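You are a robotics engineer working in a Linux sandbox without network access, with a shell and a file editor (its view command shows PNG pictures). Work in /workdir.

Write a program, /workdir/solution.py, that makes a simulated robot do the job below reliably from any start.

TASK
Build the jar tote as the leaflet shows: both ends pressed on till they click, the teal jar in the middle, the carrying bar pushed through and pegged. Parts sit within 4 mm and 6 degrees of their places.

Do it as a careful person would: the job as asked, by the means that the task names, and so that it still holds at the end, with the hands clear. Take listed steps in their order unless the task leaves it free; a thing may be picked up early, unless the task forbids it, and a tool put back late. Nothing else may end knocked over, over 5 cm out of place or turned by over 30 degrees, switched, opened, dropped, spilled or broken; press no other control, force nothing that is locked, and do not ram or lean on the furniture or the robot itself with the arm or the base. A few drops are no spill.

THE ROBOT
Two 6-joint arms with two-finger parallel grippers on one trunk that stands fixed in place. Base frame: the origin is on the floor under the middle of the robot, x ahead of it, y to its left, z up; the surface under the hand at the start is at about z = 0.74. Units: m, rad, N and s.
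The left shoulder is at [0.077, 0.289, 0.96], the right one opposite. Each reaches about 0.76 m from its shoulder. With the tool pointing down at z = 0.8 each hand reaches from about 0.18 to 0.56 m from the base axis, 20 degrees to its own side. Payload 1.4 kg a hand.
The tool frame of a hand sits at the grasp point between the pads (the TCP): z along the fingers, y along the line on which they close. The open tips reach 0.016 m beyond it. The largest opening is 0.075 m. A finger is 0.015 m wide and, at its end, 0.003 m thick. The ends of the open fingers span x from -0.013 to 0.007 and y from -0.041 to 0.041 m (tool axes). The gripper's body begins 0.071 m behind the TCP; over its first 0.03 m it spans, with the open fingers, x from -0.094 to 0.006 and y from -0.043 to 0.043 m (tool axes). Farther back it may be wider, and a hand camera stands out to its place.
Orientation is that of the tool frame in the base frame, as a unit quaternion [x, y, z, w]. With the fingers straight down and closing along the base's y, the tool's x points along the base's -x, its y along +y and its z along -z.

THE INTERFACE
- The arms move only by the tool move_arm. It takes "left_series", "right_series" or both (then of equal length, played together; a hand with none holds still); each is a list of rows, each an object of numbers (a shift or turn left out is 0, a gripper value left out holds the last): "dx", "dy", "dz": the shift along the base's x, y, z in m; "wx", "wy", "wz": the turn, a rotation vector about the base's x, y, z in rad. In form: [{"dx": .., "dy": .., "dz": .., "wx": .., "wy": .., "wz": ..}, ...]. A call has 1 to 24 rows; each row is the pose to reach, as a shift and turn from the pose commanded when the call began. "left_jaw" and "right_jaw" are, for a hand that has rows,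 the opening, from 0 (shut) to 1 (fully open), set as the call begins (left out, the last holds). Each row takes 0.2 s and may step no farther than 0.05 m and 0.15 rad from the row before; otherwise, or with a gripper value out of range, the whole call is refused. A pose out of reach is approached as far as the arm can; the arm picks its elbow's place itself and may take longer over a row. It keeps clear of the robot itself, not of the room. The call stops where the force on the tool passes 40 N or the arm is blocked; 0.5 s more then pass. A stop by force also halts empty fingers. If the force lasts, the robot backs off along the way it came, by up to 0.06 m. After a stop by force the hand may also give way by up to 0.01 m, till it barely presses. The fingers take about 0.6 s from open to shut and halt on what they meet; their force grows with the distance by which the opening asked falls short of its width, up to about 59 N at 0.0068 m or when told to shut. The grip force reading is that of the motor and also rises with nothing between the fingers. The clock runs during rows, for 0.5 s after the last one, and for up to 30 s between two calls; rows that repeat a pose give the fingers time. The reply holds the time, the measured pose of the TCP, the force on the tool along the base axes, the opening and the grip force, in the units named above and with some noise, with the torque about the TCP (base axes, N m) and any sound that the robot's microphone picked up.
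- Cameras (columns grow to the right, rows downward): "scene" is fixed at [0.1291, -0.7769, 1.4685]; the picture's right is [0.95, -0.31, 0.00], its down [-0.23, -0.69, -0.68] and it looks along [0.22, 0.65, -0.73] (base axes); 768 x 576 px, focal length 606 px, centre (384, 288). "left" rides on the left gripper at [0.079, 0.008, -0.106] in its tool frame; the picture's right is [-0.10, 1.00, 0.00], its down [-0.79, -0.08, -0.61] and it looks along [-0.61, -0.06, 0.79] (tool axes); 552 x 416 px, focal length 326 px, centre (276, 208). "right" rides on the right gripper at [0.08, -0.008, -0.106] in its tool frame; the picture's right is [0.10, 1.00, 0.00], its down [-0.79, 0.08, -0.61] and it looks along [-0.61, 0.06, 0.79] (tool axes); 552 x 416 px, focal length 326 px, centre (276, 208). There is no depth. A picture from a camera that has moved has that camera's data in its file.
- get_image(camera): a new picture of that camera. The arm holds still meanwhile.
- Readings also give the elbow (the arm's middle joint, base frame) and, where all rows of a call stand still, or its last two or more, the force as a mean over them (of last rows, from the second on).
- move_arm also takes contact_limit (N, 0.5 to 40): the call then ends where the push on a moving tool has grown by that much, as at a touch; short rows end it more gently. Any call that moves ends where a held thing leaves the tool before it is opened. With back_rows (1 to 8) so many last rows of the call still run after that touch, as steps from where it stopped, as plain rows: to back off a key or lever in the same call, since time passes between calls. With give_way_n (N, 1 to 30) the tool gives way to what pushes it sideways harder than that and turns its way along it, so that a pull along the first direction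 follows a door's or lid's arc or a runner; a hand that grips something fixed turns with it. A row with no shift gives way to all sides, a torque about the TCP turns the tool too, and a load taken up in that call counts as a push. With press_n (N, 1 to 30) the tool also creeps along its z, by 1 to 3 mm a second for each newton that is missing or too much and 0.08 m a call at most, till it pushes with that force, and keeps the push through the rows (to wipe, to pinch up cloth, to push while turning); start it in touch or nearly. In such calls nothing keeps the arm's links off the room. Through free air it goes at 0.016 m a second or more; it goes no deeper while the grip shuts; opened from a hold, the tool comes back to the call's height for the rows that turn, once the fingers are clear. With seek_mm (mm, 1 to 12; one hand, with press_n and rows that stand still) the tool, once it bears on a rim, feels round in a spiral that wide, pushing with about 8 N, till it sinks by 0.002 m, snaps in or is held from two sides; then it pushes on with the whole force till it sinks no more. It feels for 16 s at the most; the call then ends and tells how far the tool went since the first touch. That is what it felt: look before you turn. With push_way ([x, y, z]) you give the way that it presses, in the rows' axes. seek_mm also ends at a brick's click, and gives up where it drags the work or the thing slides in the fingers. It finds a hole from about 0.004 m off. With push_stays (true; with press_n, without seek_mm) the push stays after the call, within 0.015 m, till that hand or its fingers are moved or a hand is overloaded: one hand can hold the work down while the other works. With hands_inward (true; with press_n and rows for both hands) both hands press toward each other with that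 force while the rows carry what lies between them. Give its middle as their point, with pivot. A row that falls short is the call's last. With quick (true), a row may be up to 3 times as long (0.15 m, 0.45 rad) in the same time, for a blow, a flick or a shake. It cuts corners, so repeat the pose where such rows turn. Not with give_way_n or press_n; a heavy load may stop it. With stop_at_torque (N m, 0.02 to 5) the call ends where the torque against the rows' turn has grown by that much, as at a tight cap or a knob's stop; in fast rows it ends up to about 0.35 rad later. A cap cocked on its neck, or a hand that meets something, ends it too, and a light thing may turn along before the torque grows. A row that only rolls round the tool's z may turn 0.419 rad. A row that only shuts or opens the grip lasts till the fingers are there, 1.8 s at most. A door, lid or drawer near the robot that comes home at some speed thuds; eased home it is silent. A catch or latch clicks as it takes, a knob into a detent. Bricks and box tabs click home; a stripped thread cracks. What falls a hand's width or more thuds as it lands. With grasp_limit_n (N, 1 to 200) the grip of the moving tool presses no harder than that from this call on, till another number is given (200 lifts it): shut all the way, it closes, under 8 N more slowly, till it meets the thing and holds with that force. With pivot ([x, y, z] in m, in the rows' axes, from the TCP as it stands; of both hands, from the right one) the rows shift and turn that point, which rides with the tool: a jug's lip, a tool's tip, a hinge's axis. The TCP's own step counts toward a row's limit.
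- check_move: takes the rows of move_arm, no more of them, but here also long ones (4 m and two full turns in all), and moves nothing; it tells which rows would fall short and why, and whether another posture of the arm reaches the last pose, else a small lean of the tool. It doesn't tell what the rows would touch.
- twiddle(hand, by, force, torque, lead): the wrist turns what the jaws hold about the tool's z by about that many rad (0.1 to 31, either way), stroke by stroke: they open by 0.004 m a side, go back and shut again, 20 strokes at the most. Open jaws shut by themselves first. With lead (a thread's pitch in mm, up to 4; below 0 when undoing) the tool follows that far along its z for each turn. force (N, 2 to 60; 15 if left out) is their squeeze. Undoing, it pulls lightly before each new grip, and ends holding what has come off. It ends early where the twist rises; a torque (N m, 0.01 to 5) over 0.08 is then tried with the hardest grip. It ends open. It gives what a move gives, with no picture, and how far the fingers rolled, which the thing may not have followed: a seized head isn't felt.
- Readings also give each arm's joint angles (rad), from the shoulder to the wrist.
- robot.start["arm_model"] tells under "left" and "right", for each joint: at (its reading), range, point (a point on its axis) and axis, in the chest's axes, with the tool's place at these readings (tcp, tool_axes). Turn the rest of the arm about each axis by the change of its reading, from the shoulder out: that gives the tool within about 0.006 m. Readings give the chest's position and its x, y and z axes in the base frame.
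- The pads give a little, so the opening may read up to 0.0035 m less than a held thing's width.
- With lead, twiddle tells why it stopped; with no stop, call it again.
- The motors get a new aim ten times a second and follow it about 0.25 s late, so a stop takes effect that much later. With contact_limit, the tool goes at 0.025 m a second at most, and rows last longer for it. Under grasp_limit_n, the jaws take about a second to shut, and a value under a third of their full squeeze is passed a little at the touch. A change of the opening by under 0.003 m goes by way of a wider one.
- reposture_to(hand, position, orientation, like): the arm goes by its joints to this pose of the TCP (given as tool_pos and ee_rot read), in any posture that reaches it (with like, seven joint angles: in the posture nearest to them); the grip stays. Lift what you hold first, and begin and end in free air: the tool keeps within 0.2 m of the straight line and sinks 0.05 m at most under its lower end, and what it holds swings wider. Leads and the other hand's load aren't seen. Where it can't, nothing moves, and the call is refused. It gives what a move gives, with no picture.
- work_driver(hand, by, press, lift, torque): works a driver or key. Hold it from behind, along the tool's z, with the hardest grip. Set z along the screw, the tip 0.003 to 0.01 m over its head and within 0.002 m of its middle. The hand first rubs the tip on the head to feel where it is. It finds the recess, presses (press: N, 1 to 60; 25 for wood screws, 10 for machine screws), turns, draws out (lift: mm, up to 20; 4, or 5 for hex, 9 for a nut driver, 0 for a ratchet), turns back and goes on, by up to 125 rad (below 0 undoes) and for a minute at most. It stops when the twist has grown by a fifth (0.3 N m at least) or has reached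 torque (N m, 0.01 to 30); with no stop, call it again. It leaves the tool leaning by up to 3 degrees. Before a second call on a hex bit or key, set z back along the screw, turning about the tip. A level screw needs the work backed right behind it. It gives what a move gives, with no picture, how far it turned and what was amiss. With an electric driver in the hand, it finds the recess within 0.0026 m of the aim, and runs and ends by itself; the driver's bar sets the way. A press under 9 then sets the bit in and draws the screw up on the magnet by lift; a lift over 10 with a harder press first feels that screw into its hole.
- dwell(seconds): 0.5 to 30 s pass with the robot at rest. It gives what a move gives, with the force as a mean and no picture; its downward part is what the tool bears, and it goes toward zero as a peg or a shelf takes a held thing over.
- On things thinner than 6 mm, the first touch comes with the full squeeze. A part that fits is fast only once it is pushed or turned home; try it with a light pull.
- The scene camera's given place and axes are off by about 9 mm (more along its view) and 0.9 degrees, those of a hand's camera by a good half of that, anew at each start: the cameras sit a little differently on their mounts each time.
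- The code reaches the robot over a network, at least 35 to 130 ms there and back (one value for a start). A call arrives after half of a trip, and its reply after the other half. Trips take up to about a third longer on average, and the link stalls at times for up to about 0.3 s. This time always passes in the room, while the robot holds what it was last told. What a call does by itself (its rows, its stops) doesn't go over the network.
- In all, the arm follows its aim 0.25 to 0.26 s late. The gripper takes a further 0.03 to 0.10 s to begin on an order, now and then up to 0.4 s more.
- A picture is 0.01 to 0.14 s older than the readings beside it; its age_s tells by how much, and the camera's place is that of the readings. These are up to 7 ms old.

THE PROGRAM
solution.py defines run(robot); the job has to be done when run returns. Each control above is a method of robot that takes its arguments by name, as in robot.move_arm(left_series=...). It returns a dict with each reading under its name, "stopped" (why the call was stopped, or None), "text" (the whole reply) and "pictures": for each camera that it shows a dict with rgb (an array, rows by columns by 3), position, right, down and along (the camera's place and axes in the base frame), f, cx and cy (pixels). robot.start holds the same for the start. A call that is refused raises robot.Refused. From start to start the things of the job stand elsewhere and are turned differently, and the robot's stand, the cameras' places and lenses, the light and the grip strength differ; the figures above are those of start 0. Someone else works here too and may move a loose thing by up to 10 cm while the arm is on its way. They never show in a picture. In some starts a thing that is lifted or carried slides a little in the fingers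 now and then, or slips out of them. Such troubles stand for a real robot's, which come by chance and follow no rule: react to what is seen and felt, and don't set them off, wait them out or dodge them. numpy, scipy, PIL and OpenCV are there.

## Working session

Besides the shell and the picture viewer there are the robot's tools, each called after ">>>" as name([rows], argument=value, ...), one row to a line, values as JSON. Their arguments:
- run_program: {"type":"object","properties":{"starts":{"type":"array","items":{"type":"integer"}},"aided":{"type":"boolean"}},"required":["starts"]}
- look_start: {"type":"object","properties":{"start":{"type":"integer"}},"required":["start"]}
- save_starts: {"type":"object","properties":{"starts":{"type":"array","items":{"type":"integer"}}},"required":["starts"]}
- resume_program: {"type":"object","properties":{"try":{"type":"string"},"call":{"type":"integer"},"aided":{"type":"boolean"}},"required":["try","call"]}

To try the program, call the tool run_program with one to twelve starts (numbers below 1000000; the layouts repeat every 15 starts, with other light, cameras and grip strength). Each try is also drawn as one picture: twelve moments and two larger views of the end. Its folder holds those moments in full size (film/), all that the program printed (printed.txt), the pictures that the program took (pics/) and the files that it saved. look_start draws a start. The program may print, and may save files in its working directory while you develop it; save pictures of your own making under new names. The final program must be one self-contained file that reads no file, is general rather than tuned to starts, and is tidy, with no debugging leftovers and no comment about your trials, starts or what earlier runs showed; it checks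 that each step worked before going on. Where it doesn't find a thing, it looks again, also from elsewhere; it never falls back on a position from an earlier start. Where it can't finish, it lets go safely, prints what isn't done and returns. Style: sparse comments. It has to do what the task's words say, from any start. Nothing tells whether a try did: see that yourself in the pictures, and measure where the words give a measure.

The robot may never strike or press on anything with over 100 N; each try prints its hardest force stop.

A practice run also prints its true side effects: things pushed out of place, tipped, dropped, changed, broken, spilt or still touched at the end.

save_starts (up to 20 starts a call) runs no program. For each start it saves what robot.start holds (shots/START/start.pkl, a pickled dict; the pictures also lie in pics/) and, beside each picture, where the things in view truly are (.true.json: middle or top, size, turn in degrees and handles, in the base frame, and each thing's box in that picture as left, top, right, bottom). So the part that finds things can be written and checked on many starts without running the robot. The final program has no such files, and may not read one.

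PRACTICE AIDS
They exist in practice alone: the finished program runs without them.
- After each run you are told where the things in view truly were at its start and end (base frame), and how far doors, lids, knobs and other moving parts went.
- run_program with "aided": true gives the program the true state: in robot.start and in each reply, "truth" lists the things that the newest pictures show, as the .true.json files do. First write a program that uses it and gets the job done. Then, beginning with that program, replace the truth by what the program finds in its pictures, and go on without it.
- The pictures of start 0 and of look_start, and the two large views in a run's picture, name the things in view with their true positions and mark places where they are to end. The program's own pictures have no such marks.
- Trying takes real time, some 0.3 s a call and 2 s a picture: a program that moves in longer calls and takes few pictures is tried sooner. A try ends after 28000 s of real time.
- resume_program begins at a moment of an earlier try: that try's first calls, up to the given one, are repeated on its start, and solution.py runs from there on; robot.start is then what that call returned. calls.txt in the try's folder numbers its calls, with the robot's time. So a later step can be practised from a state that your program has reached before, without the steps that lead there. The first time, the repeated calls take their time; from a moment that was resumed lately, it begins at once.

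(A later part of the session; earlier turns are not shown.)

```bash
cd /workdir; cat src/g_find.py src/h_grasp.py
```

```text
# ---------------------------------------------------------------- finding the things

ROUND = ("jar", "teal jar", "peg")
HOLDERS = {"end": "stand", "peg": "block"}
# How each kind may lie on the table; the first way is the upright one.
RESTS = {kind: [np.eye(4)] for kind in SHAPES}
RESTS["end"].append(pose((-0.085, 0, 0.008), rot(EY * np.pi / 2)))
RESTS["slat"].append(pose((0, 0.014, 0.006), rot(EX * np.pi / 2)))
RESTS["bar"] = [pose(0.008 * EZ), pose(0.008 * EZ, rot(EX * np.pi / 2))]
RESTS["jar"].append(pose((-0.03, 0, 0.025), rot(EY * np.pi / 2)))
RESTS["teal jar"] = RESTS["jar"]
RESTS["peg"].append(pose((-0.026, 0, 0.007), rot(EY * np.pi / 2)))
WORK_AREA = np.array([(0.17, -0.62), (0.7, 0.52)])
GRID = np.dstack(np.meshgrid(np.arange(0.2, 0.9, 0.01), np.arange(-0.5, 0.75, 0.01), TABLE))
# Shoulder, elbow and wrist for looking at the near, middle and far part of the table.
GAZES = np.array([(-0.11, 0.3, -0.14), (-0.12, 0.14, -0.22), (0.02, -0.04, -0.34)])


def overlap(a, b):
    if norm(a.middle() - b.middle()) > a.shape.radius + b.shape.radius:
        return False
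    if {a.kind, b.kind} == {"peg", "block"} and abs(a.pose()[2, 3] - b.pose()[2, 3]) > 0.004:
        return False
    return any((second.shape.distance(carry(inv(second.pose()) @ first.pose(), first.shape.dots[:200])) < -0.002).any()
               or norm(first.middle() - second.middle()) < 0.008 for first, second in ((a, b), (b, a)))


class Scout:
    """Finds the things that the world lacks, and how far the free table reaches."""

    def __init__(self, world):
        self.world = world
        self.green = np.zeros(GRID.shape[:2], bool)

    def lacking(self):
        return [kind for kind, count in STOCK.items() if len(self.world.all(kind)) < count]

    def seeds(self, view, eye):
        """The pixels over the work area that show nothing known."""
        u = np.dstack(np.meshgrid(*(np.arange(0, n, 4) for n in view.size))).reshape(-1, 2)
        rays = view.rays(u) @ eye[:3, :3].T
        spots = eye[:2, 3] + rays[:, :2] * (TABLE + 0.02 - eye[2, 3]) / np.minimum(rays[:, 2:], -1e-3)
        area = ((spots > WORK_AREA[0]) & (spots < WORK_AREA[1])).all(1).reshape(view.size[::-1] // 4)
        known = view.silhouette([(thing.shape, inv(eye) @ thing.pose(), 0) for thing in self.world.things])
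        return cv2.resize(area.astype(np.uint8), tuple(view.size)) * (1 - view.covered) * (1 - known)

    def candidates(self, view, camera, kind, ways):
        """Sightings of new things of a kind: each with its place, and the share of it that is in sight."""
        world, shape, eye = self.world, SHAPES[kind], camera.pose()
        seeds, parts, found = self.seeds(view, eye), world.robot_parts(camera, eye), []
        places = [(holder.pose() @ pose(seat), 0.3) for holder in world.all(HOLDERS.get(kind)) for seat in SEATS[kind]]
        for rest in RESTS[kind][:ways]:
            places += [(place, 0) for place in view.guesses(shape, rest, eye, seeds, world.rng)[:STOCK.get(kind, 1) + 3]]
        for place, sunk in places:
            trial = Thing(kind, shape, place)
            if not self.taken(trial):
                own = adjoint(inv(eye)) @ trial.sway() * doubt((30, 30, 0.3), (0.1, 0.1, 10)) * (0.05 if sunk else 1)
                sighting = view.find(shape, inv(eye) @ place, own @ own.T + world.belief.spread(None, camera),
                                     world.blockers(trial, eye, parts), world.rng, within=3)
                found.append((sighting, place, sunk + sighting.count / view.whole(shape, sighting.pose)))
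        return sorted(found, key=lambda each: -each[0].support - 0.3 * each[0].colour - 0.1 * each[2])

    def taken(self, trial):
        return any(thing.shape.radius > 0.6 * trial.shape.radius and overlap(trial, thing) for thing in self.world.things)

    def discover(self, view, camera, kind, ways, ease):
        world = self.world
        for sighting, place, share in self.candidates(view, camera, kind, ways):
            whole = sighting.support > 0.78 - ease and share > 0.75 - 2 * ease and sighting.count >= 15
            part = sighting.support > 0.92 - ease and share > 0.55 and sighting.count > 50
            trial = Thing(kind, SHAPES[kind], camera.pose() @ sighting.pose)
            if not (whole or part) or sighting.colour < 0.35 or len(world.all(kind)) == STOCK.get(kind) or self.taken(trial):
                continue
            for smaller in [thing for thing in world.things if overlap(trial, thing)]:
                world.forget(smaller)
            upright = kind in ROUND and place[2, 2] > 0.9
            thing = world.add(kind, place, doubt((50, 50, 0.15), (0.05, 0.05, 0 if upright else 20)))
            world.accept(thing, camera, sighting)
            if kind == "full stand":
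                return self.unpack(thing)

    def unpack(self, stand):
        stand.kind, stand.shape = "stand", SHAPES["stand"]
        for seat in SEATS["end"]:
            end = self.world.add("end", pose(seat), doubt((1, 3, 0.3), (0.1, 1, 0.5)))
            end.parent = stand
            self.world.belief.attach(end, None)

    def scan(self, camera, ways=1, ease=0.0):
        world = self.world
        view = world.picture(camera)
        world.check(view, camera, world.things, world.all("slat") + world.all("bar"))
        for thing in [thing for thing in world.things if thing.parent is None and thing.misses > min(thing.hits, 2)]:
            world.forget(thing)
        if not world.all("floor"):
            self.discover(view, camera, "floor", 1, ease)
        if not world.all("floor") or world.vagueness(world.all("floor")[0], camera) > 0.008:
            return view
        if not world.all("stand") and not world.all("end"):
            self.discover(view, camera, "full stand", 1, ease + 0.08)
        for kind in self.lacking():
            if ways > 1 or kind not in ("stand", "end"):
                self.discover(view, camera, kind, ways, ease)
        if camera.parent is not None:
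            X = carry(inv(camera.pose()), GRID)
            self.green |= view.frames(X) & (view.sample(view.paint_map(GREEN, 4), view.project(X) / 2) > 0.6)
        return view

    def bounds(self):
        """Puts the wall where the table's green ends on the left, and the leaflet where it ends ahead."""
        x, y = GRID[0, :, 0], GRID[:, 0, 1]
        for thing in self.world.things:
            self.green |= thing.shape.distance(carry(inv(thing.pose()), GRID.reshape(-1, 3))).reshape(len(y), -1) < 0.03
        self.world.wall = np.median(np.where(self.green, y[:, None], 0).max(0)[(x > 0.25) & (x < 0.5)]) + 0.01
        reach = np.where(self.green, x, 0).max(1)
        bands = np.lib.stride_tricks.sliding_window_view(reach[y < 0.3], 40)
        first = np.sort(bands, 1)[:, -12:].mean(1).argmin()
        self.world.leaflet = np.percentile(bands[first], 60) + 0.005, y[first + 20]

    def survey(self, ways=1, rounds=3):
        """Looks the table over from ever new places till all things are known."""
        world = self.world
        left, right = world.arms
        for again in range(rounds):
            for arm, turns in ((right, (0.6, -0.25)), (left, (-0.7, 0.0))):
                world.park(world.other(arm))
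                for turn, gazes in zip(turns, (GAZES[[1, 2, 0]] if arm is right else GAZES[::-1], GAZES)):
                    for gaze in gazes:
                        aside = world.rng.uniform(-1, 1, 6) * (0.25, 0.05, 0, 0, 0.15, 0.5) * (again > 0)
                        world.go(arm, np.r_[turn, gaze, 0, 0] + aside, jaw=0.02)
                        self.scan(arm.camera, ways, 0.04 * again)
                        if again and not self.lacking():
                            return
                    if turn > 0.5:
                        self.scan(world.scene, ways, 0.04 * again)
            self.bounds()
            if not self.lacking():
                return
# ---------------------------------------------------------------- grasps, and the places where parts go

# The tool's pose in the thing's frame once it is held and as the fingers close, which may tip it.
Grasp = namedtuple("Grasp", "hold take width opening cost")
PAD = np.array([-1, 0, 8]) * MM
BACK, ABOVE = 0.025, 0.035


def pinch(point, across, along, lean, width, gap=8, cost=0.0, tip=0):
    along = rot(across * lean * DEG) @ along
    hold = pose(np.multiply(point, MM), np.c_[np.cross(across, along), across, along]) @ pose(-PAD)
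    take = turned(hold, EX * tip * DEG, np.array([0, 0, 0.018]))
    take = take @ pose(-0.013 * abs(np.sin(tip * DEG)) * EZ)
    opening = min(width + 2 * gap + 14 * abs(np.sin(tip * DEG)), 74)
    return Grasp(hold, take, width * MM, opening * MM, cost + (lean / 60) ** 2 + abs(tip) / 15)


def make_grasps():
    leans = range(-130, 131, 10)
    grasps = {"end": [pinch((0, 0, 163), EX, -EZ, lean, 16, cost=0.3) for lean in leans]
              + [pinch((0, 0, 146), EY, -EZ, lean, 44) for lean in leans],
              "slat": [pinch((x, 0, 14), EY, -EZ, lean, 12, cost=(x / 60) ** 2, tip=tip) for x in range(-90, 91, 15)
                       for lean in range(-40, 41, 10) for tip in (0, -15, 15, -25, 25, -35, 35)]
              + [pinch((x, -4, 14), EZ, EY, lean, 28, cost=1 + (x / 60) ** 2) for x in range(-90, 91, 30)
                 for lean in (-30, 0, 30)],
              "bar": [pinch((x, 0, 3), EY, -EZ, lean, 16) for x in range(-120, 121, 20) for lean in range(-60, 61, 15)]
              + [pinch((x, -3, 0), EZ, EY, lean, 16, cost=1) for x in range(-120, 121, 40) for lean in (-30, 0, 30)],
              "jar": [pinch((0, 0, 56), EY, -EZ, lean, 42.4) for lean in leans]
              + [pinch((0, 0, 30), EY, -EZ, lean, 50, cost=1) for lean in leans],
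              "peg": [pinch((0, 0, 45), EY, -EZ, lean, 14) for lean in leans]}
    for kind, choice in grasps.items():
        bodies = [(grasp, hand_balls(round(grasp.width / MM))[:-FINGER_BALLS]) for grasp in choice]
        grasps[kind] = [grasp for grasp, balls in bodies
                        if (SHAPES[kind].distance(carry(grasp.hold, balls[:, :3])) > balls[:, 3] + 0.003).all()]
    grasps["teal jar"] = grasps["jar"]
    return grasps


GRASPS = make_grasps()
# The turns that leave a thing as it was.
ALIKE = {kind: np.array([flat(0, 0, 0, yaw * DEG) for yaw in range(0, 360, 15)]) for kind in ROUND}
ALIKE["end"] = ALIKE["jar"][::12]
for name in ("slat", "bar"):
    ALIKE[name] = np.array([turned(np.eye(4), np.pi * axis, SHAPES[name].middle) for axis in (0 * EX, EX, EY, EZ)])


class Site:
    """Where a part goes. Backed off along the way, it starts at hover, may touch at mouth and is left at stop.

    Its key points must meet the mouth within play. A part that spans two others lies midway between them.
    """

    def __init__(self, name, kind, anchors, keys, play, hover, mouth, stop=0, way=EZ):
        self.name, self.kind, self.way = name, kind, way
        self.bases = [base for base, _ in anchors]
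        self.points, self.keys = np.array([point for _, point in anchors]) * MM, np.array(keys) * MM
        self.play, self.hover, self.mouth, self.stop = np.array([play, hover, mouth, stop]) * MM

    def miss(self, thing, back):
        """How far each key point of a thing is from its place, along the site's axes."""
        return carry(inv(self.pose()) @ thing.pose(), self.keys) - self.keys - back * self.way

    def pose(self):
        points = [carry(base.pose(), point) for base, point in zip(self.bases, self.points)]
        if len(points) == 1:
            return pose(points[0], self.bases[0].pose()[:3, :3])
        along = unit(points[1] - points[0])
        across = unit(np.cross(sum(base.pose()[:3, 2] for base in self.bases), along))
        return pose(np.mean(points, 0), np.c_[along, across, np.cross(along, across)])


def strain(world, arm, tools, opening, moves, skip):
    """The cost of each tool pose with its moves, back and by a shift: small with room to spare, else infinite."""
    poses = np.repeat(tools[:, None], len(moves), 1)
    poses[..., :3, 3] += moves[:, 1:] - moves[:, :1] * tools[:, None, :3, 2]
    q = arm.solve(poses)
    room = arm.room(q).min(1)
    able = np.nonzero(room > 0.03)[0]
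    costs, other = np.full(len(tools), np.inf), world.other(arm)
    for some in np.array_split(able, len(able) // 200 + 1):
        if len(some):
            spare = world.clearance(arm, q[some].reshape(-1, 6), opening, skip, moved={other: other.rest})
            spare = spare.reshape(len(some), -1).min(1)
            tight = 4 * (1 - np.minimum(spare / 0.01, 1)) ** 2 + 2 * (1 - np.minimum(room[some] / 0.25, 1)) ** 2
            costs[some] = np.where(spare > 0.0015, tight, np.inf)
    return costs


def strains(world, arm, frames, tools, openings, moves, skip):
    """Costs by tool pose, given in a thing's frame, and by frame."""
    costs = np.zeros((len(tools), len(frames)))
    for opening in np.unique(openings):
        some, back = np.unique(tools[openings == opening], axis=0, return_inverse=True)
        found = strain(world, arm, (frames @ some[:, None]).reshape(-1, 4, 4), opening, moves, skip)
        costs[openings == opening] = found.reshape(len(some), -1)[back.ravel()]
    return costs


def taking(world, arm, thing, grasps):
    moves = np.array([(0, 0, 0, 0), (BACK, 0, 0, 0), (BACK, 0, 0, ABOVE), (0, 0, 0, 0.045)])
    return strains(world, arm, thing.pose() @ ALIKE[thing.kind], np.array([grasp.take for grasp in grasps]),
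                   np.array([grasp.opening for grasp in grasps]), moves, [thing])


def leaving(world, arm, site, holds, widths, skip=()):
    T = site.pose()
    shifts = np.outer(np.linspace(site.stop, site.hover, 4), T[:3, :3] @ site.way)
    shifts = np.r_[shifts, shifts[:1] + ABOVE * EZ]
    return strains(world, arm, T @ ALIKE[site.kind], holds, widths + 0.006, np.c_[np.zeros(5), shifts], skip)
```

```bash
cd /workdir; cat src/i_skill.py src/j_job.py; cat dev/harness.py dev/x_main.py dev/looks.py dev/refit.py dev/feas.py dev/build.py dev/sub.py dev/env.sh
```

```text
# ---------------------------------------------------------------- taking and fitting

class Moved(Trouble):
    pass


def trace(*a):
    pass


def unsure(spread, points):
    """The largest standard deviation that a spread of twists gives any of the points."""
    levers = np.array([np.c_[np.eye(3), -skew(point)] for point in points])
    return np.sqrt(np.linalg.eigvalsh(levers @ spread @ levers.transpose(0, 2, 1)).max())


class Fitter:
    def __init__(self, world):
        self.world = world

    def glide(self, arm, goal, pace=0.012, **options):
        path = arm.straight(arm.pose(), goal, pace)
        if np.isnan(path).any():
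            raise Trouble(f"out of the {arm.hand} arm's reach")
        if not arm.drive(path, **options):
            raise Trouble(f"the {arm.hand} arm was stopped: {arm.reply['stopped']}")

    def settle(self, arm, goal, within=0.001):
        for _ in range(3):
            if norm(gap(arm.pose(), goal)[:3]) > within:
                self.glide(arm, goal)

    def confirm(self, arm, thing):
        before = inv(arm.pose()) @ thing.pose()
        if thing not in self.world.look(arm.camera, thing):
            raise Moved(f"the {thing.kind} is not where it was")
        change = gap(before, inv(arm.pose()) @ thing.pose())
        trace('confirm', change)

    def clasp(self, arm, thing, grasp):
        world = self.world

        def tool(back=0.0, above=0.0):
            return shifted(thing.pose() @ grasp.take @ pose(-back * EZ), above * EZ)

        world.park(world.other(arm))
        world.go(arm, arm.solve(tool(BACK, ABOVE)), jaw=grasp.opening)
        self.confirm(arm, thing)
        self.glide(arm, tool(BACK))
        self.confirm(arm, thing)
        self.glide(arm, tool(), 0.006)
        self.settle(arm, tool(), 0.0015)
        trace('at grasp', gap(tool(), arm.pose()))
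        arm.grip(0)
        trace('width', arm.opening)
        if abs(arm.opening + 0.001 - grasp.width) > 0.004:
            arm.grip(grasp.opening)
            self.glide(arm, tool(BACK))
            raise Moved(f"the fingers missed the {thing.kind}")

    def pick(self, arm, thing, grasp, lift):
        self.clasp(arm, thing, grasp)
        self.seize(arm, thing, grasp)
        if lift:
            self.glide(arm, shifted(arm.pose(), 0.045 * EZ), 0.008, free=False)
        self.confirm(arm, thing)

    def seize(self, arm, thing, grasp):
        """The fingers have shut on a thing, which centres and squares it between them."""
        belief = self.world.belief
        belief.attach(thing, arm)
        arm.held, thing.site = thing, None
        pinched = carry(grasp.hold, PAD)
        expected = inv(grasp.hold)
        tipped = norm(gap(grasp.hold, grasp.take)[3:]) > 0
        if tipped:
            thing.place = expected
        frame = np.linalg.solve(thing.sway(), adjoint(arm.pose() @ pose(PAD)))
        belief.loosen(thing.slot, frame * doubt((0.5, 3, 4 if tipped else 0.5), (4, 0.7, 4)))
        there = adjoint(pose(-PAD))
        information = there.T @ np.diag(np.array([0, 1, 0, 1, 0, 1]) / doubt(0.25, 0.5) ** 2) @ there
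        belief.learn(thing, arm, expected, information)

    def release(self, arm, base, opening):
        thing, arm.held = arm.held, None
        arm.grip(opening)
        self.world.belief.attach(thing, base)
        self.world.belief.loosen(thing.slot, doubt(1, 1))

    def telling(self, camera, eye, thing):
        """The information on a thing's twist about the base origin that a picture from eye would give."""
        world, T = self.world, inv(eye) @ thing.pose()
        outline = camera.lens.outline(thing.shape, T, world.blockers(thing, eye, world.robot_parts(camera, eye)))
        if outline.rim.sum() < 20:
            return np.zeros((6, 6))
        slopes = camera.lens.slopes(outline, T) @ adjoint(inv(eye))
        return slopes.T * camera.lens.trust(outline, T) @ slopes

    def watch(self, arm, bases, points, sweep):
        """Takes the other hand's camera to where it best tells how the held thing lies to the bases."""
        world, rng = self.world, self.world.rng
        watcher, thing, count = world.other(arm), arm.held, 500
        turn, rise, far, roll = rng.uniform((-np.pi, 0.1, 0.11, -2.5), (np.pi, 1.2, 0.3, 2.5), (count, 4)).T
        targets = rng.dirichlet(np.ones(len(points)), count) @ points
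        eyes = targets + far[:, None] * np.c_[np.cos(turn) * np.cos(rise), np.sin(turn) * np.cos(rise), np.sin(rise)]
        q = watcher.solve(np.array([world.aimed(watcher, *each) for each in zip(eyes, targets, roll)]))
        q = q[watcher.room(q) > 0.08]
        for joints in sweep:
            if len(q):
                q = q[world.clearance(watcher, q, watcher.opening, lofty=True, moved={arm: joints}) > 0.018]
        H = world.belief.sway(thing) - world.belief.sway(bases[0])
        around = adjoint(pose(points.mean(0)))
        spread = H @ world.belief.P @ H.T + (around * doubt(1, 0.3) ** 2) @ around.T
        loose = np.linalg.inv((around * doubt(3, 0.5) ** 2) @ around.T)
        scores = []
        for T in watcher.tool(q[:30]):
            eye = T @ watcher.camera.place
            held = self.telling(watcher.camera, eye, thing)
            fixed = loose + sum(self.telling(watcher.camera, eye, base) for base in bases)
            between = held @ np.linalg.solve(held + fixed, fixed)
            scores.append(unsure(np.linalg.solve(np.eye(6) + spread @ between, spread), points))
        trace('watch', len(q), np.sort(scores)[:4] / MM)
        for best in np.argsort(scores)[:3]:
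            if world.route(watcher, q[best], watcher.opening) is not None:
                world.go(watcher, q[best])
                return watcher.camera
        return None

    def seat(self, arm, site):
        """Takes the held thing to its site and into it."""
        world, thing = self.world, arm.held
        costs = leaving(world, arm, site, inv(thing.place)[None], np.array([arm.opening]))[0]
        if np.isinf(costs.min()):
            raise Trouble(f"the {thing.kind} lies badly in the hand")
        thing.place = thing.place @ inv(ALIKE[thing.kind][costs.argmin()])
        planned = inv(thing.place)

        def goal(back):
            spin = yaw_of((planned @ thing.place)[:3, 0]) if thing.kind in ROUND else 0
            return site.pose() @ pose(back * site.way, rot(EZ * spin)) @ inv(thing.place)

        def aside():
            return norm(np.cross(site.miss(thing, 0), site.way)).max()

        def depth():
            return site.miss(thing, 0) @ site.way

        def doubtful():
            points = carry(inv(site.bases[0].pose()) @ thing.pose(), site.keys)
            return unsure(world.belief.spread(thing, site.bases[0]), points)

        def look(*cameras):
            for camera in cameras:
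                if camera is not None:
                    world.look(camera, thing, *bases)
                    tell('looked')

        def tell(word):
            trace('  ', word, (site.miss(thing, 0) / MM).round(1).tolist(), 'tilt', (rotvec((inv(site.pose()) @ thing.pose())[:3, :3]) / DEG).round(1),
                  'sd %.2f' % (doubtful() / MM), 'F', np.round(arm.reply[arm.hand + '_force'], 1))

        bases = list(dict.fromkeys(site.bases + world.all("floor")))
        high, near, watcher = site.mouth + 0.012, site.mouth + 0.003, None
        if site.stop == 0 and site.kind == "bar":
            self.glide(arm, goal(depth().mean()), 0.002, free=False)
        else:
            world.go(arm, arm.solve(goal(site.hover)))
        tell('hover')
        look(arm.camera)
        self.glide(arm, goal(high))
        tell('high')
        if doubtful() > site.play / 2:
            sweep = arm.solve(np.array([goal(site.hover), goal(site.stop), shifted(goal(site.stop), ABOVE * EZ)]))
            watcher = self.watch(arm, bases, carry(site.pose(), site.keys + site.mouth * site.way), sweep)
        look(watcher or arm.camera)
        for attempt in range(6):
            for stroke in range(5):
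                self.glide(arm, goal(near), 0.003)
                tell('near')
                if aside() < site.play * (1 + stroke / 4) or stroke == 4:
                    look(watcher or arm.camera)
                if aside() < site.play * (1 + stroke / 4) or stroke == 4:
                    break
                self.glide(arm, goal(site.mouth + 0.008), 0.004)
            if self.enter(arm, site, goal, depth, tell):
                break
            look(watcher or arm.camera)
            self.glide(arm, goal(high), 0.004, free=False)
            self.unsettle(site)
            look(arm.camera, watcher)
        else:
            raise Trouble(f"the {site.name} does not go in")
        self.unsettle(site)
        self.glide(arm, arm.pose(), free=False)
        look(watcher or arm.camera)
        self.release(arm, site.bases[0] if thing.kind == "peg" else world.all("floor")[0], arm.opening + 0.007)
        thing.site = site
        self.glide(arm, shifted(arm.pose(), ABOVE * EZ), 0.006)
        look(arm.camera, watcher)

    def unsettle(self, site):
        """A touch may have shifted the floor and the parts that lie loose in it."""
        self.world.belief.loosen(self.world.all("floor")[0].slot, doubt((0.6, 0.6, 0), (0, 0, 0.3)))
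        for base in site.bases:
            if base.kind == "bar":
                self.world.belief.loosen(base.slot, doubt((1, 0.4, 0.2), (0.5, 0.05, 0.1)))

    def enter(self, arm, site, goal, depth, tell):
        """Feeds the held thing in, stage by stage; False if it is held up on the way."""
        last, arm.heard = depth().mean(), ""
        end = site.stop - 0.002 * (site.way @ EZ)
        first = max(site.mouth - 0.006, end)
        for back in np.linspace(first, end, int(np.ceil((first - end) / 0.02)) + 1):
            if not arm.drive(arm.straight(goal(last), goal(back), 0.002 if back == first else 0.004), free=False):
                return False
            tell('in %.0f' % (back / MM))
            last = back
            if site.kind == "end":
                return self.press(arm, goal(0), tell)
            if depth().max() > max(back, site.stop) + 0.0035:
                return False
        return True

    def press(self, arm, goal, tell):
        point, last = carry(goal, PAD), 0
        for force in (4, 8, 12, 16):
            pushes = np.outer(np.linspace(last, force, 4)[1:], np.r_[-EZ, np.cross(point, -EZ)])
            arm.drive(np.repeat(arm.solve(goal)[None], 3, 0), pushes, free=False)
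            tell('press %d' % force)
            last = force
            if "snap" in arm.heard:
                return True
        return False
# ---------------------------------------------------------------- the job

class Job:
    def __init__(self, robot):
        self.world = World(robot)
        self.scout, self.fitter = Scout(self.world), Fitter(self.world)

    def options(self, site, things):
        """The ways to bring one of the things to a site, cheapest first."""
        grasps, found = GRASPS[site.kind], []
        own = np.array([grasp.cost for grasp in grasps])
        for arm in self.world.arms:
            put = leaving(self.world, arm, site, np.array([grasp.hold for grasp in grasps]),
                          np.array([grasp.width for grasp in grasps]), [t for t in things if t.kind == "bar"]).min(1)
            for thing in things:
                take = taking(self.world, arm, thing, grasps)
                costs = own + put + take.min(1)
                best = costs.argmin()
                found.append((costs[best], site, arm, thing, grasps[best], ALIKE[site.kind][take[best].argmin()]))
        return found

    def bring(self, sites, things=None):
        things = things or [thing for thing in self.world.all(sites[0].kind) if thing.site is None]
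        cost, site, arm, thing, grasp, turn = min((each for site in sites for each in self.options(site, things)),
                                                  key=lambda each: each[0])
        trace('plan', site.name, cost, arm.hand, carry(grasp.hold, PAD) / MM, grasp.hold[:3, 2], 'tip', norm(gap(grasp.hold, grasp.take)[3:]) / DEG)
        if np.isinf(cost):
            raise Trouble(f"no hand can bring the {site.name}")
        thing.place = thing.place @ turn
        self.fitter.pick(arm, thing, grasp, lift=thing.site is None)
        trace('hold', gap(inv(grasp.hold), thing.place))
        self.fitter.seat(arm, site)
        return site, thing

    def step(self, n):
        world = self.world
        floor, = world.all("floor")
        if n == 0 and floor.place[1, 0] < 0:
            floor.place = floor.place @ flat(0, 0, 0, np.pi)
        ends = sorted([end for end in world.all("end") if end.site], key=lambda end: end.place[0, 3])
        for end in ends:
            if end.place[0, 0] < 0:
                end.place = end.place @ ALIKE["end"][1]
        if n < 2:
            self.bring([Site("end", "end", [(floor, ((-115, 115)[n], 0, 12))], [(0, -20, 0), (0, 20, 0)], 1, 38, 12)])
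        elif n < 6:
            z = 10 if n < 4 else 38
            sites = [Site(f"slat {y} {z}", "slat", [(end, (0, y, z)) for end in ends], [(-107, 0, 0), (107, 0, 0)], 0.8, 91 - z, 71 - z)
                     for y in (-43, 43)]
            self.bring([site for site in sites if site.name not in [slat.site.name for slat in world.all("slat") if slat.site]])
        elif n < 9:
            x = (68, 0, -68)[n - 6]
            self.bring([Site("jar", "jar" if x else "teal jar", [(floor, (x, 0, 12))], [(0, 0, 0)], 2, 78, 7)])
        elif n == 9:
            self.bring([Site("bar", "bar", [(end, (0, 0, 146.3)) for end in order], [(147, 0, 0)], 0.6, 295, 270, 115, -EX)
                        for order in (ends, ends[::-1])])
        elif n == 10:
            bar, = world.all("bar")
            self.bring([Site("bar", "bar", [(end, (0, 0, 146.3)) for end in bar.site.bases], [(147, 0, 0)], 0.6, 100, 40, 0, -EX)], [bar])
        else:
            bar, = world.all("bar")
            self.bring([Site("peg", "peg", [(bar, ((133.5, -133.5)[n - 11], 0, -14))], [(0, 0, 0)], 0.8, 44, 22)])
"development wrapper: counts calls, logs looks, writes checkpoints"
import core,pickle,time,os,numpy as np
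from core import *
np.set_printoptions(precision=2,suppress=True,linewidth=200)
U6=np.repeat([MM,DEG],3)
class Bot:
    def __init__(s,r): s.r=r; s.start=r.start; s.Refused=r.Refused; s.n=0; s.last=r.start; s.t=r.start.get('time',0)
    def __getstate__(s): return dict(n=s.n)
    def __setstate__(s,d): s.__dict__.update(d)
    def __getattr__(s,name):
        if name.startswith('_'): raise AttributeError(name)
        def call(**a):
            r=getattr(s.r,name)(**a); s.n+=1; s.last=r; s.t=r.get('time',s.t)
            if name!='get_image':
                extra=[l for l in r.get('text','').split('\n') if l.split(':')[0] not in r and l.strip() and 'joints allow' not in l]
                new={k:r[k] for k in r if not k.startswith(('left','right','chest')) and k not in ('time','stopped','text','truth','pictures')}
                if r.get('stopped') or extra or new: say('   >>',name,r.get('stopped'),new,extra)
            return r
        return call
B=None; LOG=None
def say(*a):
    out=[]
    for x in a:
        if isinstance(x,np.ndarray) and x.shape==(6,): x=np.round(x/U6,1)
        if isinstance(x,float): x='%.4g'%x
        out.append(str(x))
    print('[%d t%.0f c%.0f]'%(B.n,B.t,time.process_time()),*out,flush=True)
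    with open('live.txt','a') as f: print('[%d t%.0f c%.0f]'%(B.n,B.t,time.process_time()),*out,file=f)
core.trace=say
_check=World.check
def check(w,view,camera,things,focus=()):
    e0=inv(camera.pose()); before={t:e0@t.pose() for t in w.things}; m={t:t.misses for t in w.things}
    seen=_check(w,view,camera,things,focus); e=camera.pose()
    p=B.last['pictures'][camera.name]
    pickle.dump(dict(n=B.n,cam=camera.name,jpg=cv2.imencode('.png',p['rgb'],[cv2.IMWRITE_PNG_COMPRESSION,1])[1],f=p['f'],cx=p['cx'],cy=p['cy'],eye=e,truth=B.last.get('truth'),
        things=[(t.kind,before.get(t),inv(e)@t.pose(),'+' if t in seen else '-' if t.misses>m[t] else '?' if t in things else ' ',t in focus) for t in w.things],
        arms=[(a.opening,inv(e)@a.pose()) for a in w.arms],balls=w.robot_parts(camera,e)[1]),LOG); LOG.flush()
    if focus and len(focus)<4: say('look',camera.name,' '.join(t.kind[:3]+('+' if t in seen else '-' if t.misses>m[t] else '?')+'*'*(t in focus) for t in things))
    return seen
World.check=check
_drive=Arm.drive
def drive(a,path,push=None,free=True,jaw=None):
    r0=a.read.copy(); aim0=a.aim.copy(); q0=a.joints().copy(); tr=a.trail.copy(); ok=_drive(a,path,push,free,jaw)
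    with open('drives.pkl','ab') as f: pickle.dump(dict(n=B.n,h=a.hand,q0=q0,r0=r0,aim0=aim0,path=path,push=push,free=free,ok=ok,aim=a.aim,read=a.read,q=a.joints(),held=a.held and a.held.kind,trail=tr,F=a.reply[a.hand+'_force']),f)
    return ok
Arm.drive=drive
def begin(robot):
    "returns the saved state when resumed"
    global B,LOG
    LOG=open('looks.pkl','wb')
    if robot.start.get('time',1)>0:
        bot,state=pickle.load(open(open('/workdir/dev/resume.txt').read().strip(),'rb')); n=bot.n; bot.__init__(robot); bot.n=n; B=bot
        return B,state
    B=Bot(robot); return B,None
class P(pickle.Pickler):
    def reducer_override(s,o):
        if isinstance(o,Shape):
            for k,v in SHAPES.items():
                if v is o: return shape_of,(k,)
        return NotImplemented
def shape_of(k): return SHAPES[k]
def checkpoint(state,w,label=''):
    for a in w.arms: a.reply={k:v for k,v in a.reply.items() if k!='pictures'}
    with open('ck%d.pkl'%B.n,'wb') as f: P(f).dump((B,state))
    say('== checkpoint',label)
import sys; sys.path.insert(0,'/workdir/dev')
from harness import *
def run(robot):
    bot,state=begin(robot)
    if state is None:
        J=Job(bot); w=J.world; first=0
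        for arm in w.arms: w.see_fingers(arm,View(robot.start['pictures'][arm.hand],arm.camera.table))
        J.scout.survey(); say('lacking',J.scout.lacking(),w.wall,w.leaflet); checkpoint((J,0),w)
    else: J,first=state; w=J.world
    try:
        for n in range(first,13):
            J.step(n); checkpoint((J,n+1),w,n)
    except Trouble as e: say('TROUBLE',repr(e))
"looks.py run size n1 n2 ... : overlays of logged looks; n:x,y,half crops"
from dv import *
import sys,glob
def load_looks(run):
    f=open(f'/workdir/runs/{run}/looks.pkl','rb'); L={}
    while True:
        try: r=pickle.load(f); L[r['n']]=r
        except Exception: return L
def pic(r): return dict(rgb=cv2.imdecode(r['jpg'],1),f=r['f'],cx=r['cx'],cy=r['cy'])
def blockers(r,i): return ([(SHAPES[t[0]],t[2],.0007) for j,t in enumerate(r['things']) if j!=i]+[(s,T,.001) for o,T in r['arms'] for s in (fingers(round(o/MM)),PALM)],r['balls'])
def render(r,s=2,plain=False,before=False):
    p=pic(r); v=Lens(p); col={'+':(0,255,255),'-':(0,0,255),'?':(255,0,255),' ':(255,255,0)}
    items=[] if plain else [(SHAPES[t[0]],t[1] if before else t[2],blockers(r,i),col[t[3]]) for i,t in enumerate(r['things'])]
    return draw(p['rgb'],v,items,s,r['cam']!='scene')
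if __name__=='__main__':
    L=load_looks(sys.argv[1]); size=int(sys.argv[2]); ims=[]
    for a in sys.argv[3:] or [str(n) for n in L]:
        plain='p' in a; before='b' in a; a=a.replace('p','').replace('b',''); n=int(a.split(':')[0]); r=L[n]
        if ':' in a:
            x,y,h=map(float,a.split(':')[1].split(',')); s=max(2,int(size/(2*h*552))); im=render(r,s,plain,before); H,W=im.shape[:2]
            im=cv2.getRectSubPix(im,(int(2*h*W),int(1.5*h*W)),(x*W,y*H))
        else: im=render(r,1 if size<500 else 2,plain,before)
        im=cv2.resize(im,(size,size*3//4),interpolation=cv2.INTER_AREA).copy(); cv2.putText(im,f"{n} {r['cam']}",(4,14),0,.45,(0,255,255),1); ims.append(im)
    k=max(1,min(len(ims),1700//size))
    while len(ims)%k: ims.append(ims[0]*0)
    cv2.imwrite('/workdir/dev/m1.png',np.vstack([np.hstack(ims[i:i+k]) for i in range(0,len(ims),k)]))
"refit.py prefix-list run:maxcall ... : shape parameters from logged looks, poses free"
from looks import *
import core
KINDS={'f':'floor','i':'floor','w':'floor','p':'floor','e':'end','s':'slat','b':'bar','j':'jar','g':'peg','st':'stand','pb':'block'}
names=[k for k in G if k.split('_')[0] in sys.argv[1].split(',') and k not in ('w_x','p_x')]
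g=dict(G); data=[]
for a in sys.argv[2:]:
    run,mx=a.split(':'); last=None
    for n,r in load_looks(run).items():
        if n>int(mx) or r['cam']=='scene': continue
        for i,t in enumerate(r['things']):
            k=t[0].replace('teal ','')
            if t[3]=='+' and any(KINDS[m.split('_')[0]]==k for m in names) and norm(carry(t[2],SHAPES[k].middle))<.3:
                if any(d[1][0]==t[0] and d[0]['cam']==r['cam'] and norm(gap(d[1][2],t[2])[:3])<.004 for d in data[-30:]): continue
                data.append((r,t,i,[t[2]]))
print(len(data))
def edges_only(g):
    done=Shape.done; Shape.done=lambda s,*a:s
    try: return make_shapes(g)
    finally: Shape.done=done
for it in range(3):
    S=make_shapes(g); E0=edges_only(g); dE={}
    for m in names:
        E1=edges_only(dict(g,**{m:g[m]+.01}))
        for k in E0: dE.setdefault(k,[]).append((np.array(E1[k].edges)-np.array(E0[k].edges))/.01)
    A=np.zeros((len(names)+1,)*2); b=np.zeros(len(names)+1); last=None
    for r,t,i,P in data:
        if r is not last: v=View(pic(r),TABLE0); last=r
        sh=S[t[0]]; bl=blockers(r,i); fr=adjoint(P[0]@pose(sh.middle)); sp=(fr*doubt(1,.7)**2)@fr.T
        f=v.align(sh,P[0],t[2],sp,bl); P[0]=f.pose
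        if f.support<.6 or f.count<60: continue
        x=ba_terms(v,sh,f.pose,bl,dE[t[0]])
        if x is None: continue
        Sl,D,miss,W,o=x; D=np.c_[D,o.rim]; J=np.c_[Sl,D]; H=J.T*W@J; h=J.T@(W*miss); H[:6,:6]+=np.linalg.inv(sp)
        K=np.linalg.solve(H[:6,:6],H[:6,6:]); A+=H[6:,6:]-H[6:,:6]@K; b+=h[6:]-K.T@h[:6]
    C=np.linalg.inv(A+np.eye(len(A))/1.**2); d=C@b
    for m,x in zip(names,d): g[m]+=x
    print(' '.join('%s=%.2f(%.2f)'%(m,g[m],s) for m,s in zip(names,np.sqrt(np.diag(C)))),'bias %.2f'%d[-1])
from t2 import *
def setup(st):
    import os
    R=Replay(runs(st)); w=World(R); T=alltruth(st); c=f'/workdir/dev/cache/bounds{st}.json'
    if not os.path.exists(c):
        os.makedirs('/workdir/dev/cache',exist_ok=True); sc=Scout(w); log=R.log; pics=[i for i,l in enumerate(log) if l[0]=='get_image']
        for arm in w.arms: w.see_fingers(arm,View(R.start['pictures'][arm.hand],arm.camera.table))
        for k in (2,3,1,0,6,5,4,10,9,8,13,12,11):
            i=pics[k]
            for arm in w.arms:
                h=arm.hand; r=([R.start]+[l[2] for l in log[:i] if l[0]=='move_arm' and h+'_series' in l[1]])[-1]
                arm.opening=r[h+'_grip_width']; arm.note(pose(r[h+'_tool_pos'],Rotation.from_quat(r[h+'_ee_rot']).as_matrix()))
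            R.i=i; sc.scan({'scene':w.scene,'left':w.arms[0].camera,'right':w.arms[1].camera}[log[i][1]['camera']])
        sc.bounds(); json.dump([w.wall,w.leaflet,[(t.kind,t.pose().tolist()) for t in w.things]],open(c,'w')); w=World(R)
    w.wall,w.leaflet,things=json.load(open(c))
    for k,P in things: w.add(k,np.array(P),doubt((1,1,.2),(0,0,.6)))
    for arm in w.arms: arm.read=arm.rest.copy(); arm.now=None; arm.opening=.02
    return w
def desc(g): 
    return 'p%s w%.0f lean%.0f tip%.0f'%(np.round(carry(g.hold,PAD)/MM).astype(int).tolist(),g.width/MM,np.degrees(np.arccos(-g.hold[2,2]))*np.sign(g.hold[2,0]+1e-9),norm(gap(g.hold,g.take)[3:])/DEG)
if __name__=='__main__':
  for st in map(int,sys.argv[1:]):
    w=setup(st); f=w.all('floor')[0]; t0=time.process_time(); print('start',st)
    if f.place[1,0]<0: f.place=f.place@flat(0,0,0,np.pi)
    S=lambda n,k,p,m,h:Site(n,k,[(f,p)],m,h,[])
    groups=[[S('endR','end',(-115,0,11),12,30)],[S('endL','end',(115,0,11),12,30)],[S('sl','slat',(0,43,21),61,75)],[S('sl','slat',(0,-43,21),61,75)],[S('su','slat',(0,43,49),33,47)],[S('su','slat',(0,-43,49),33,47)],
      [S('jL','jar',(68,0,11),7,75)],[S('jM','teal jar',(0,0,11),7,75)],[S('jR','jar',(-68,0,11),7,75)],None,[S('pL','peg',(133.5,0,143),22,35)],[S('pR','peg',(-133.5,0,143),22,35)]]
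    for g in groups:
        if g is None:
            w.all('bar')[0].place=f.pose()@pose((0,0,.1565)); continue
        site=g[0]; best=[]; G_=GRASPS[site.kind]; own=np.array([g.cost for g in G_])
        for arm in w.arms:
            put=leaving(w,arm,site,G_).min(1)
            for th in w.all(site.kind):
                if th.site: continue
                take=taking(w,arm,th,G_).min(1)
                c=own+put+take; i=c.argmin(); best.append((c[i],arm.hand,th,G_[i],take[i],put[i],(take+own).min(),(put+own).min()))
        b=min(best,key=lambda b:b[0]); th=b[2]
        print('  %-4s %5.1f %-5s %s take %.1f put %.1f'%(site.name,b[0],b[1],desc(b[3]),b[4],b[5]),th.middle()[:2], '' if b[0]<8 else [(x[1],'%.1f %.1f'%x[6:8]) for x in best])
        th.site=site; th.place=site.pose()
    print('  cpu %.1f'%(time.process_time()-t0))
import glob,sys
def text(upto='z'):
    return "\n".join(open(f).read().rstrip('\n')+"\n\n" for f in sorted(glob.glob('/workdir/src/*.py')) if f.split('/')[-1][0]<=upto).replace('\n\n\n\n','\n\n\n').rstrip('\n')+'\n'
if __name__=='__main__':
    t=text()
    open('/workdir/dev/core.py','w').write(t)
    for f in sys.argv[1:]: t+='\n\n'+open(f).read()
    open('/workdir/solution.py','w').write(t)
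    print(t.count('\n'),'lines')
def sub(f,a,b):
    f=f if f.startswith('/') else '/workdir/src/'+f
    s=open(f).read(); assert s.count(a)==1,(f,s.count(a),a); open(f,'w').write(s.replace(a,b))
def between(f,a,b,new):
    f=f if f.startswith('/') else '/workdir/src/'+f
    s=open(f).read(); assert s.count(a)==1,(f,s.count(a),a); i=s.index(a); j=s.index(b,i+1) if b else len(s); open(f,'w').write(s[:i]+new+s[j:])
export OMP_NUM_THREADS=1 OPENBLAS_NUM_THREADS=1 MALLOC_MMAP_THRESHOLD_=1000000000 MALLOC_TRIM_THRESHOLD_=2000000000
```

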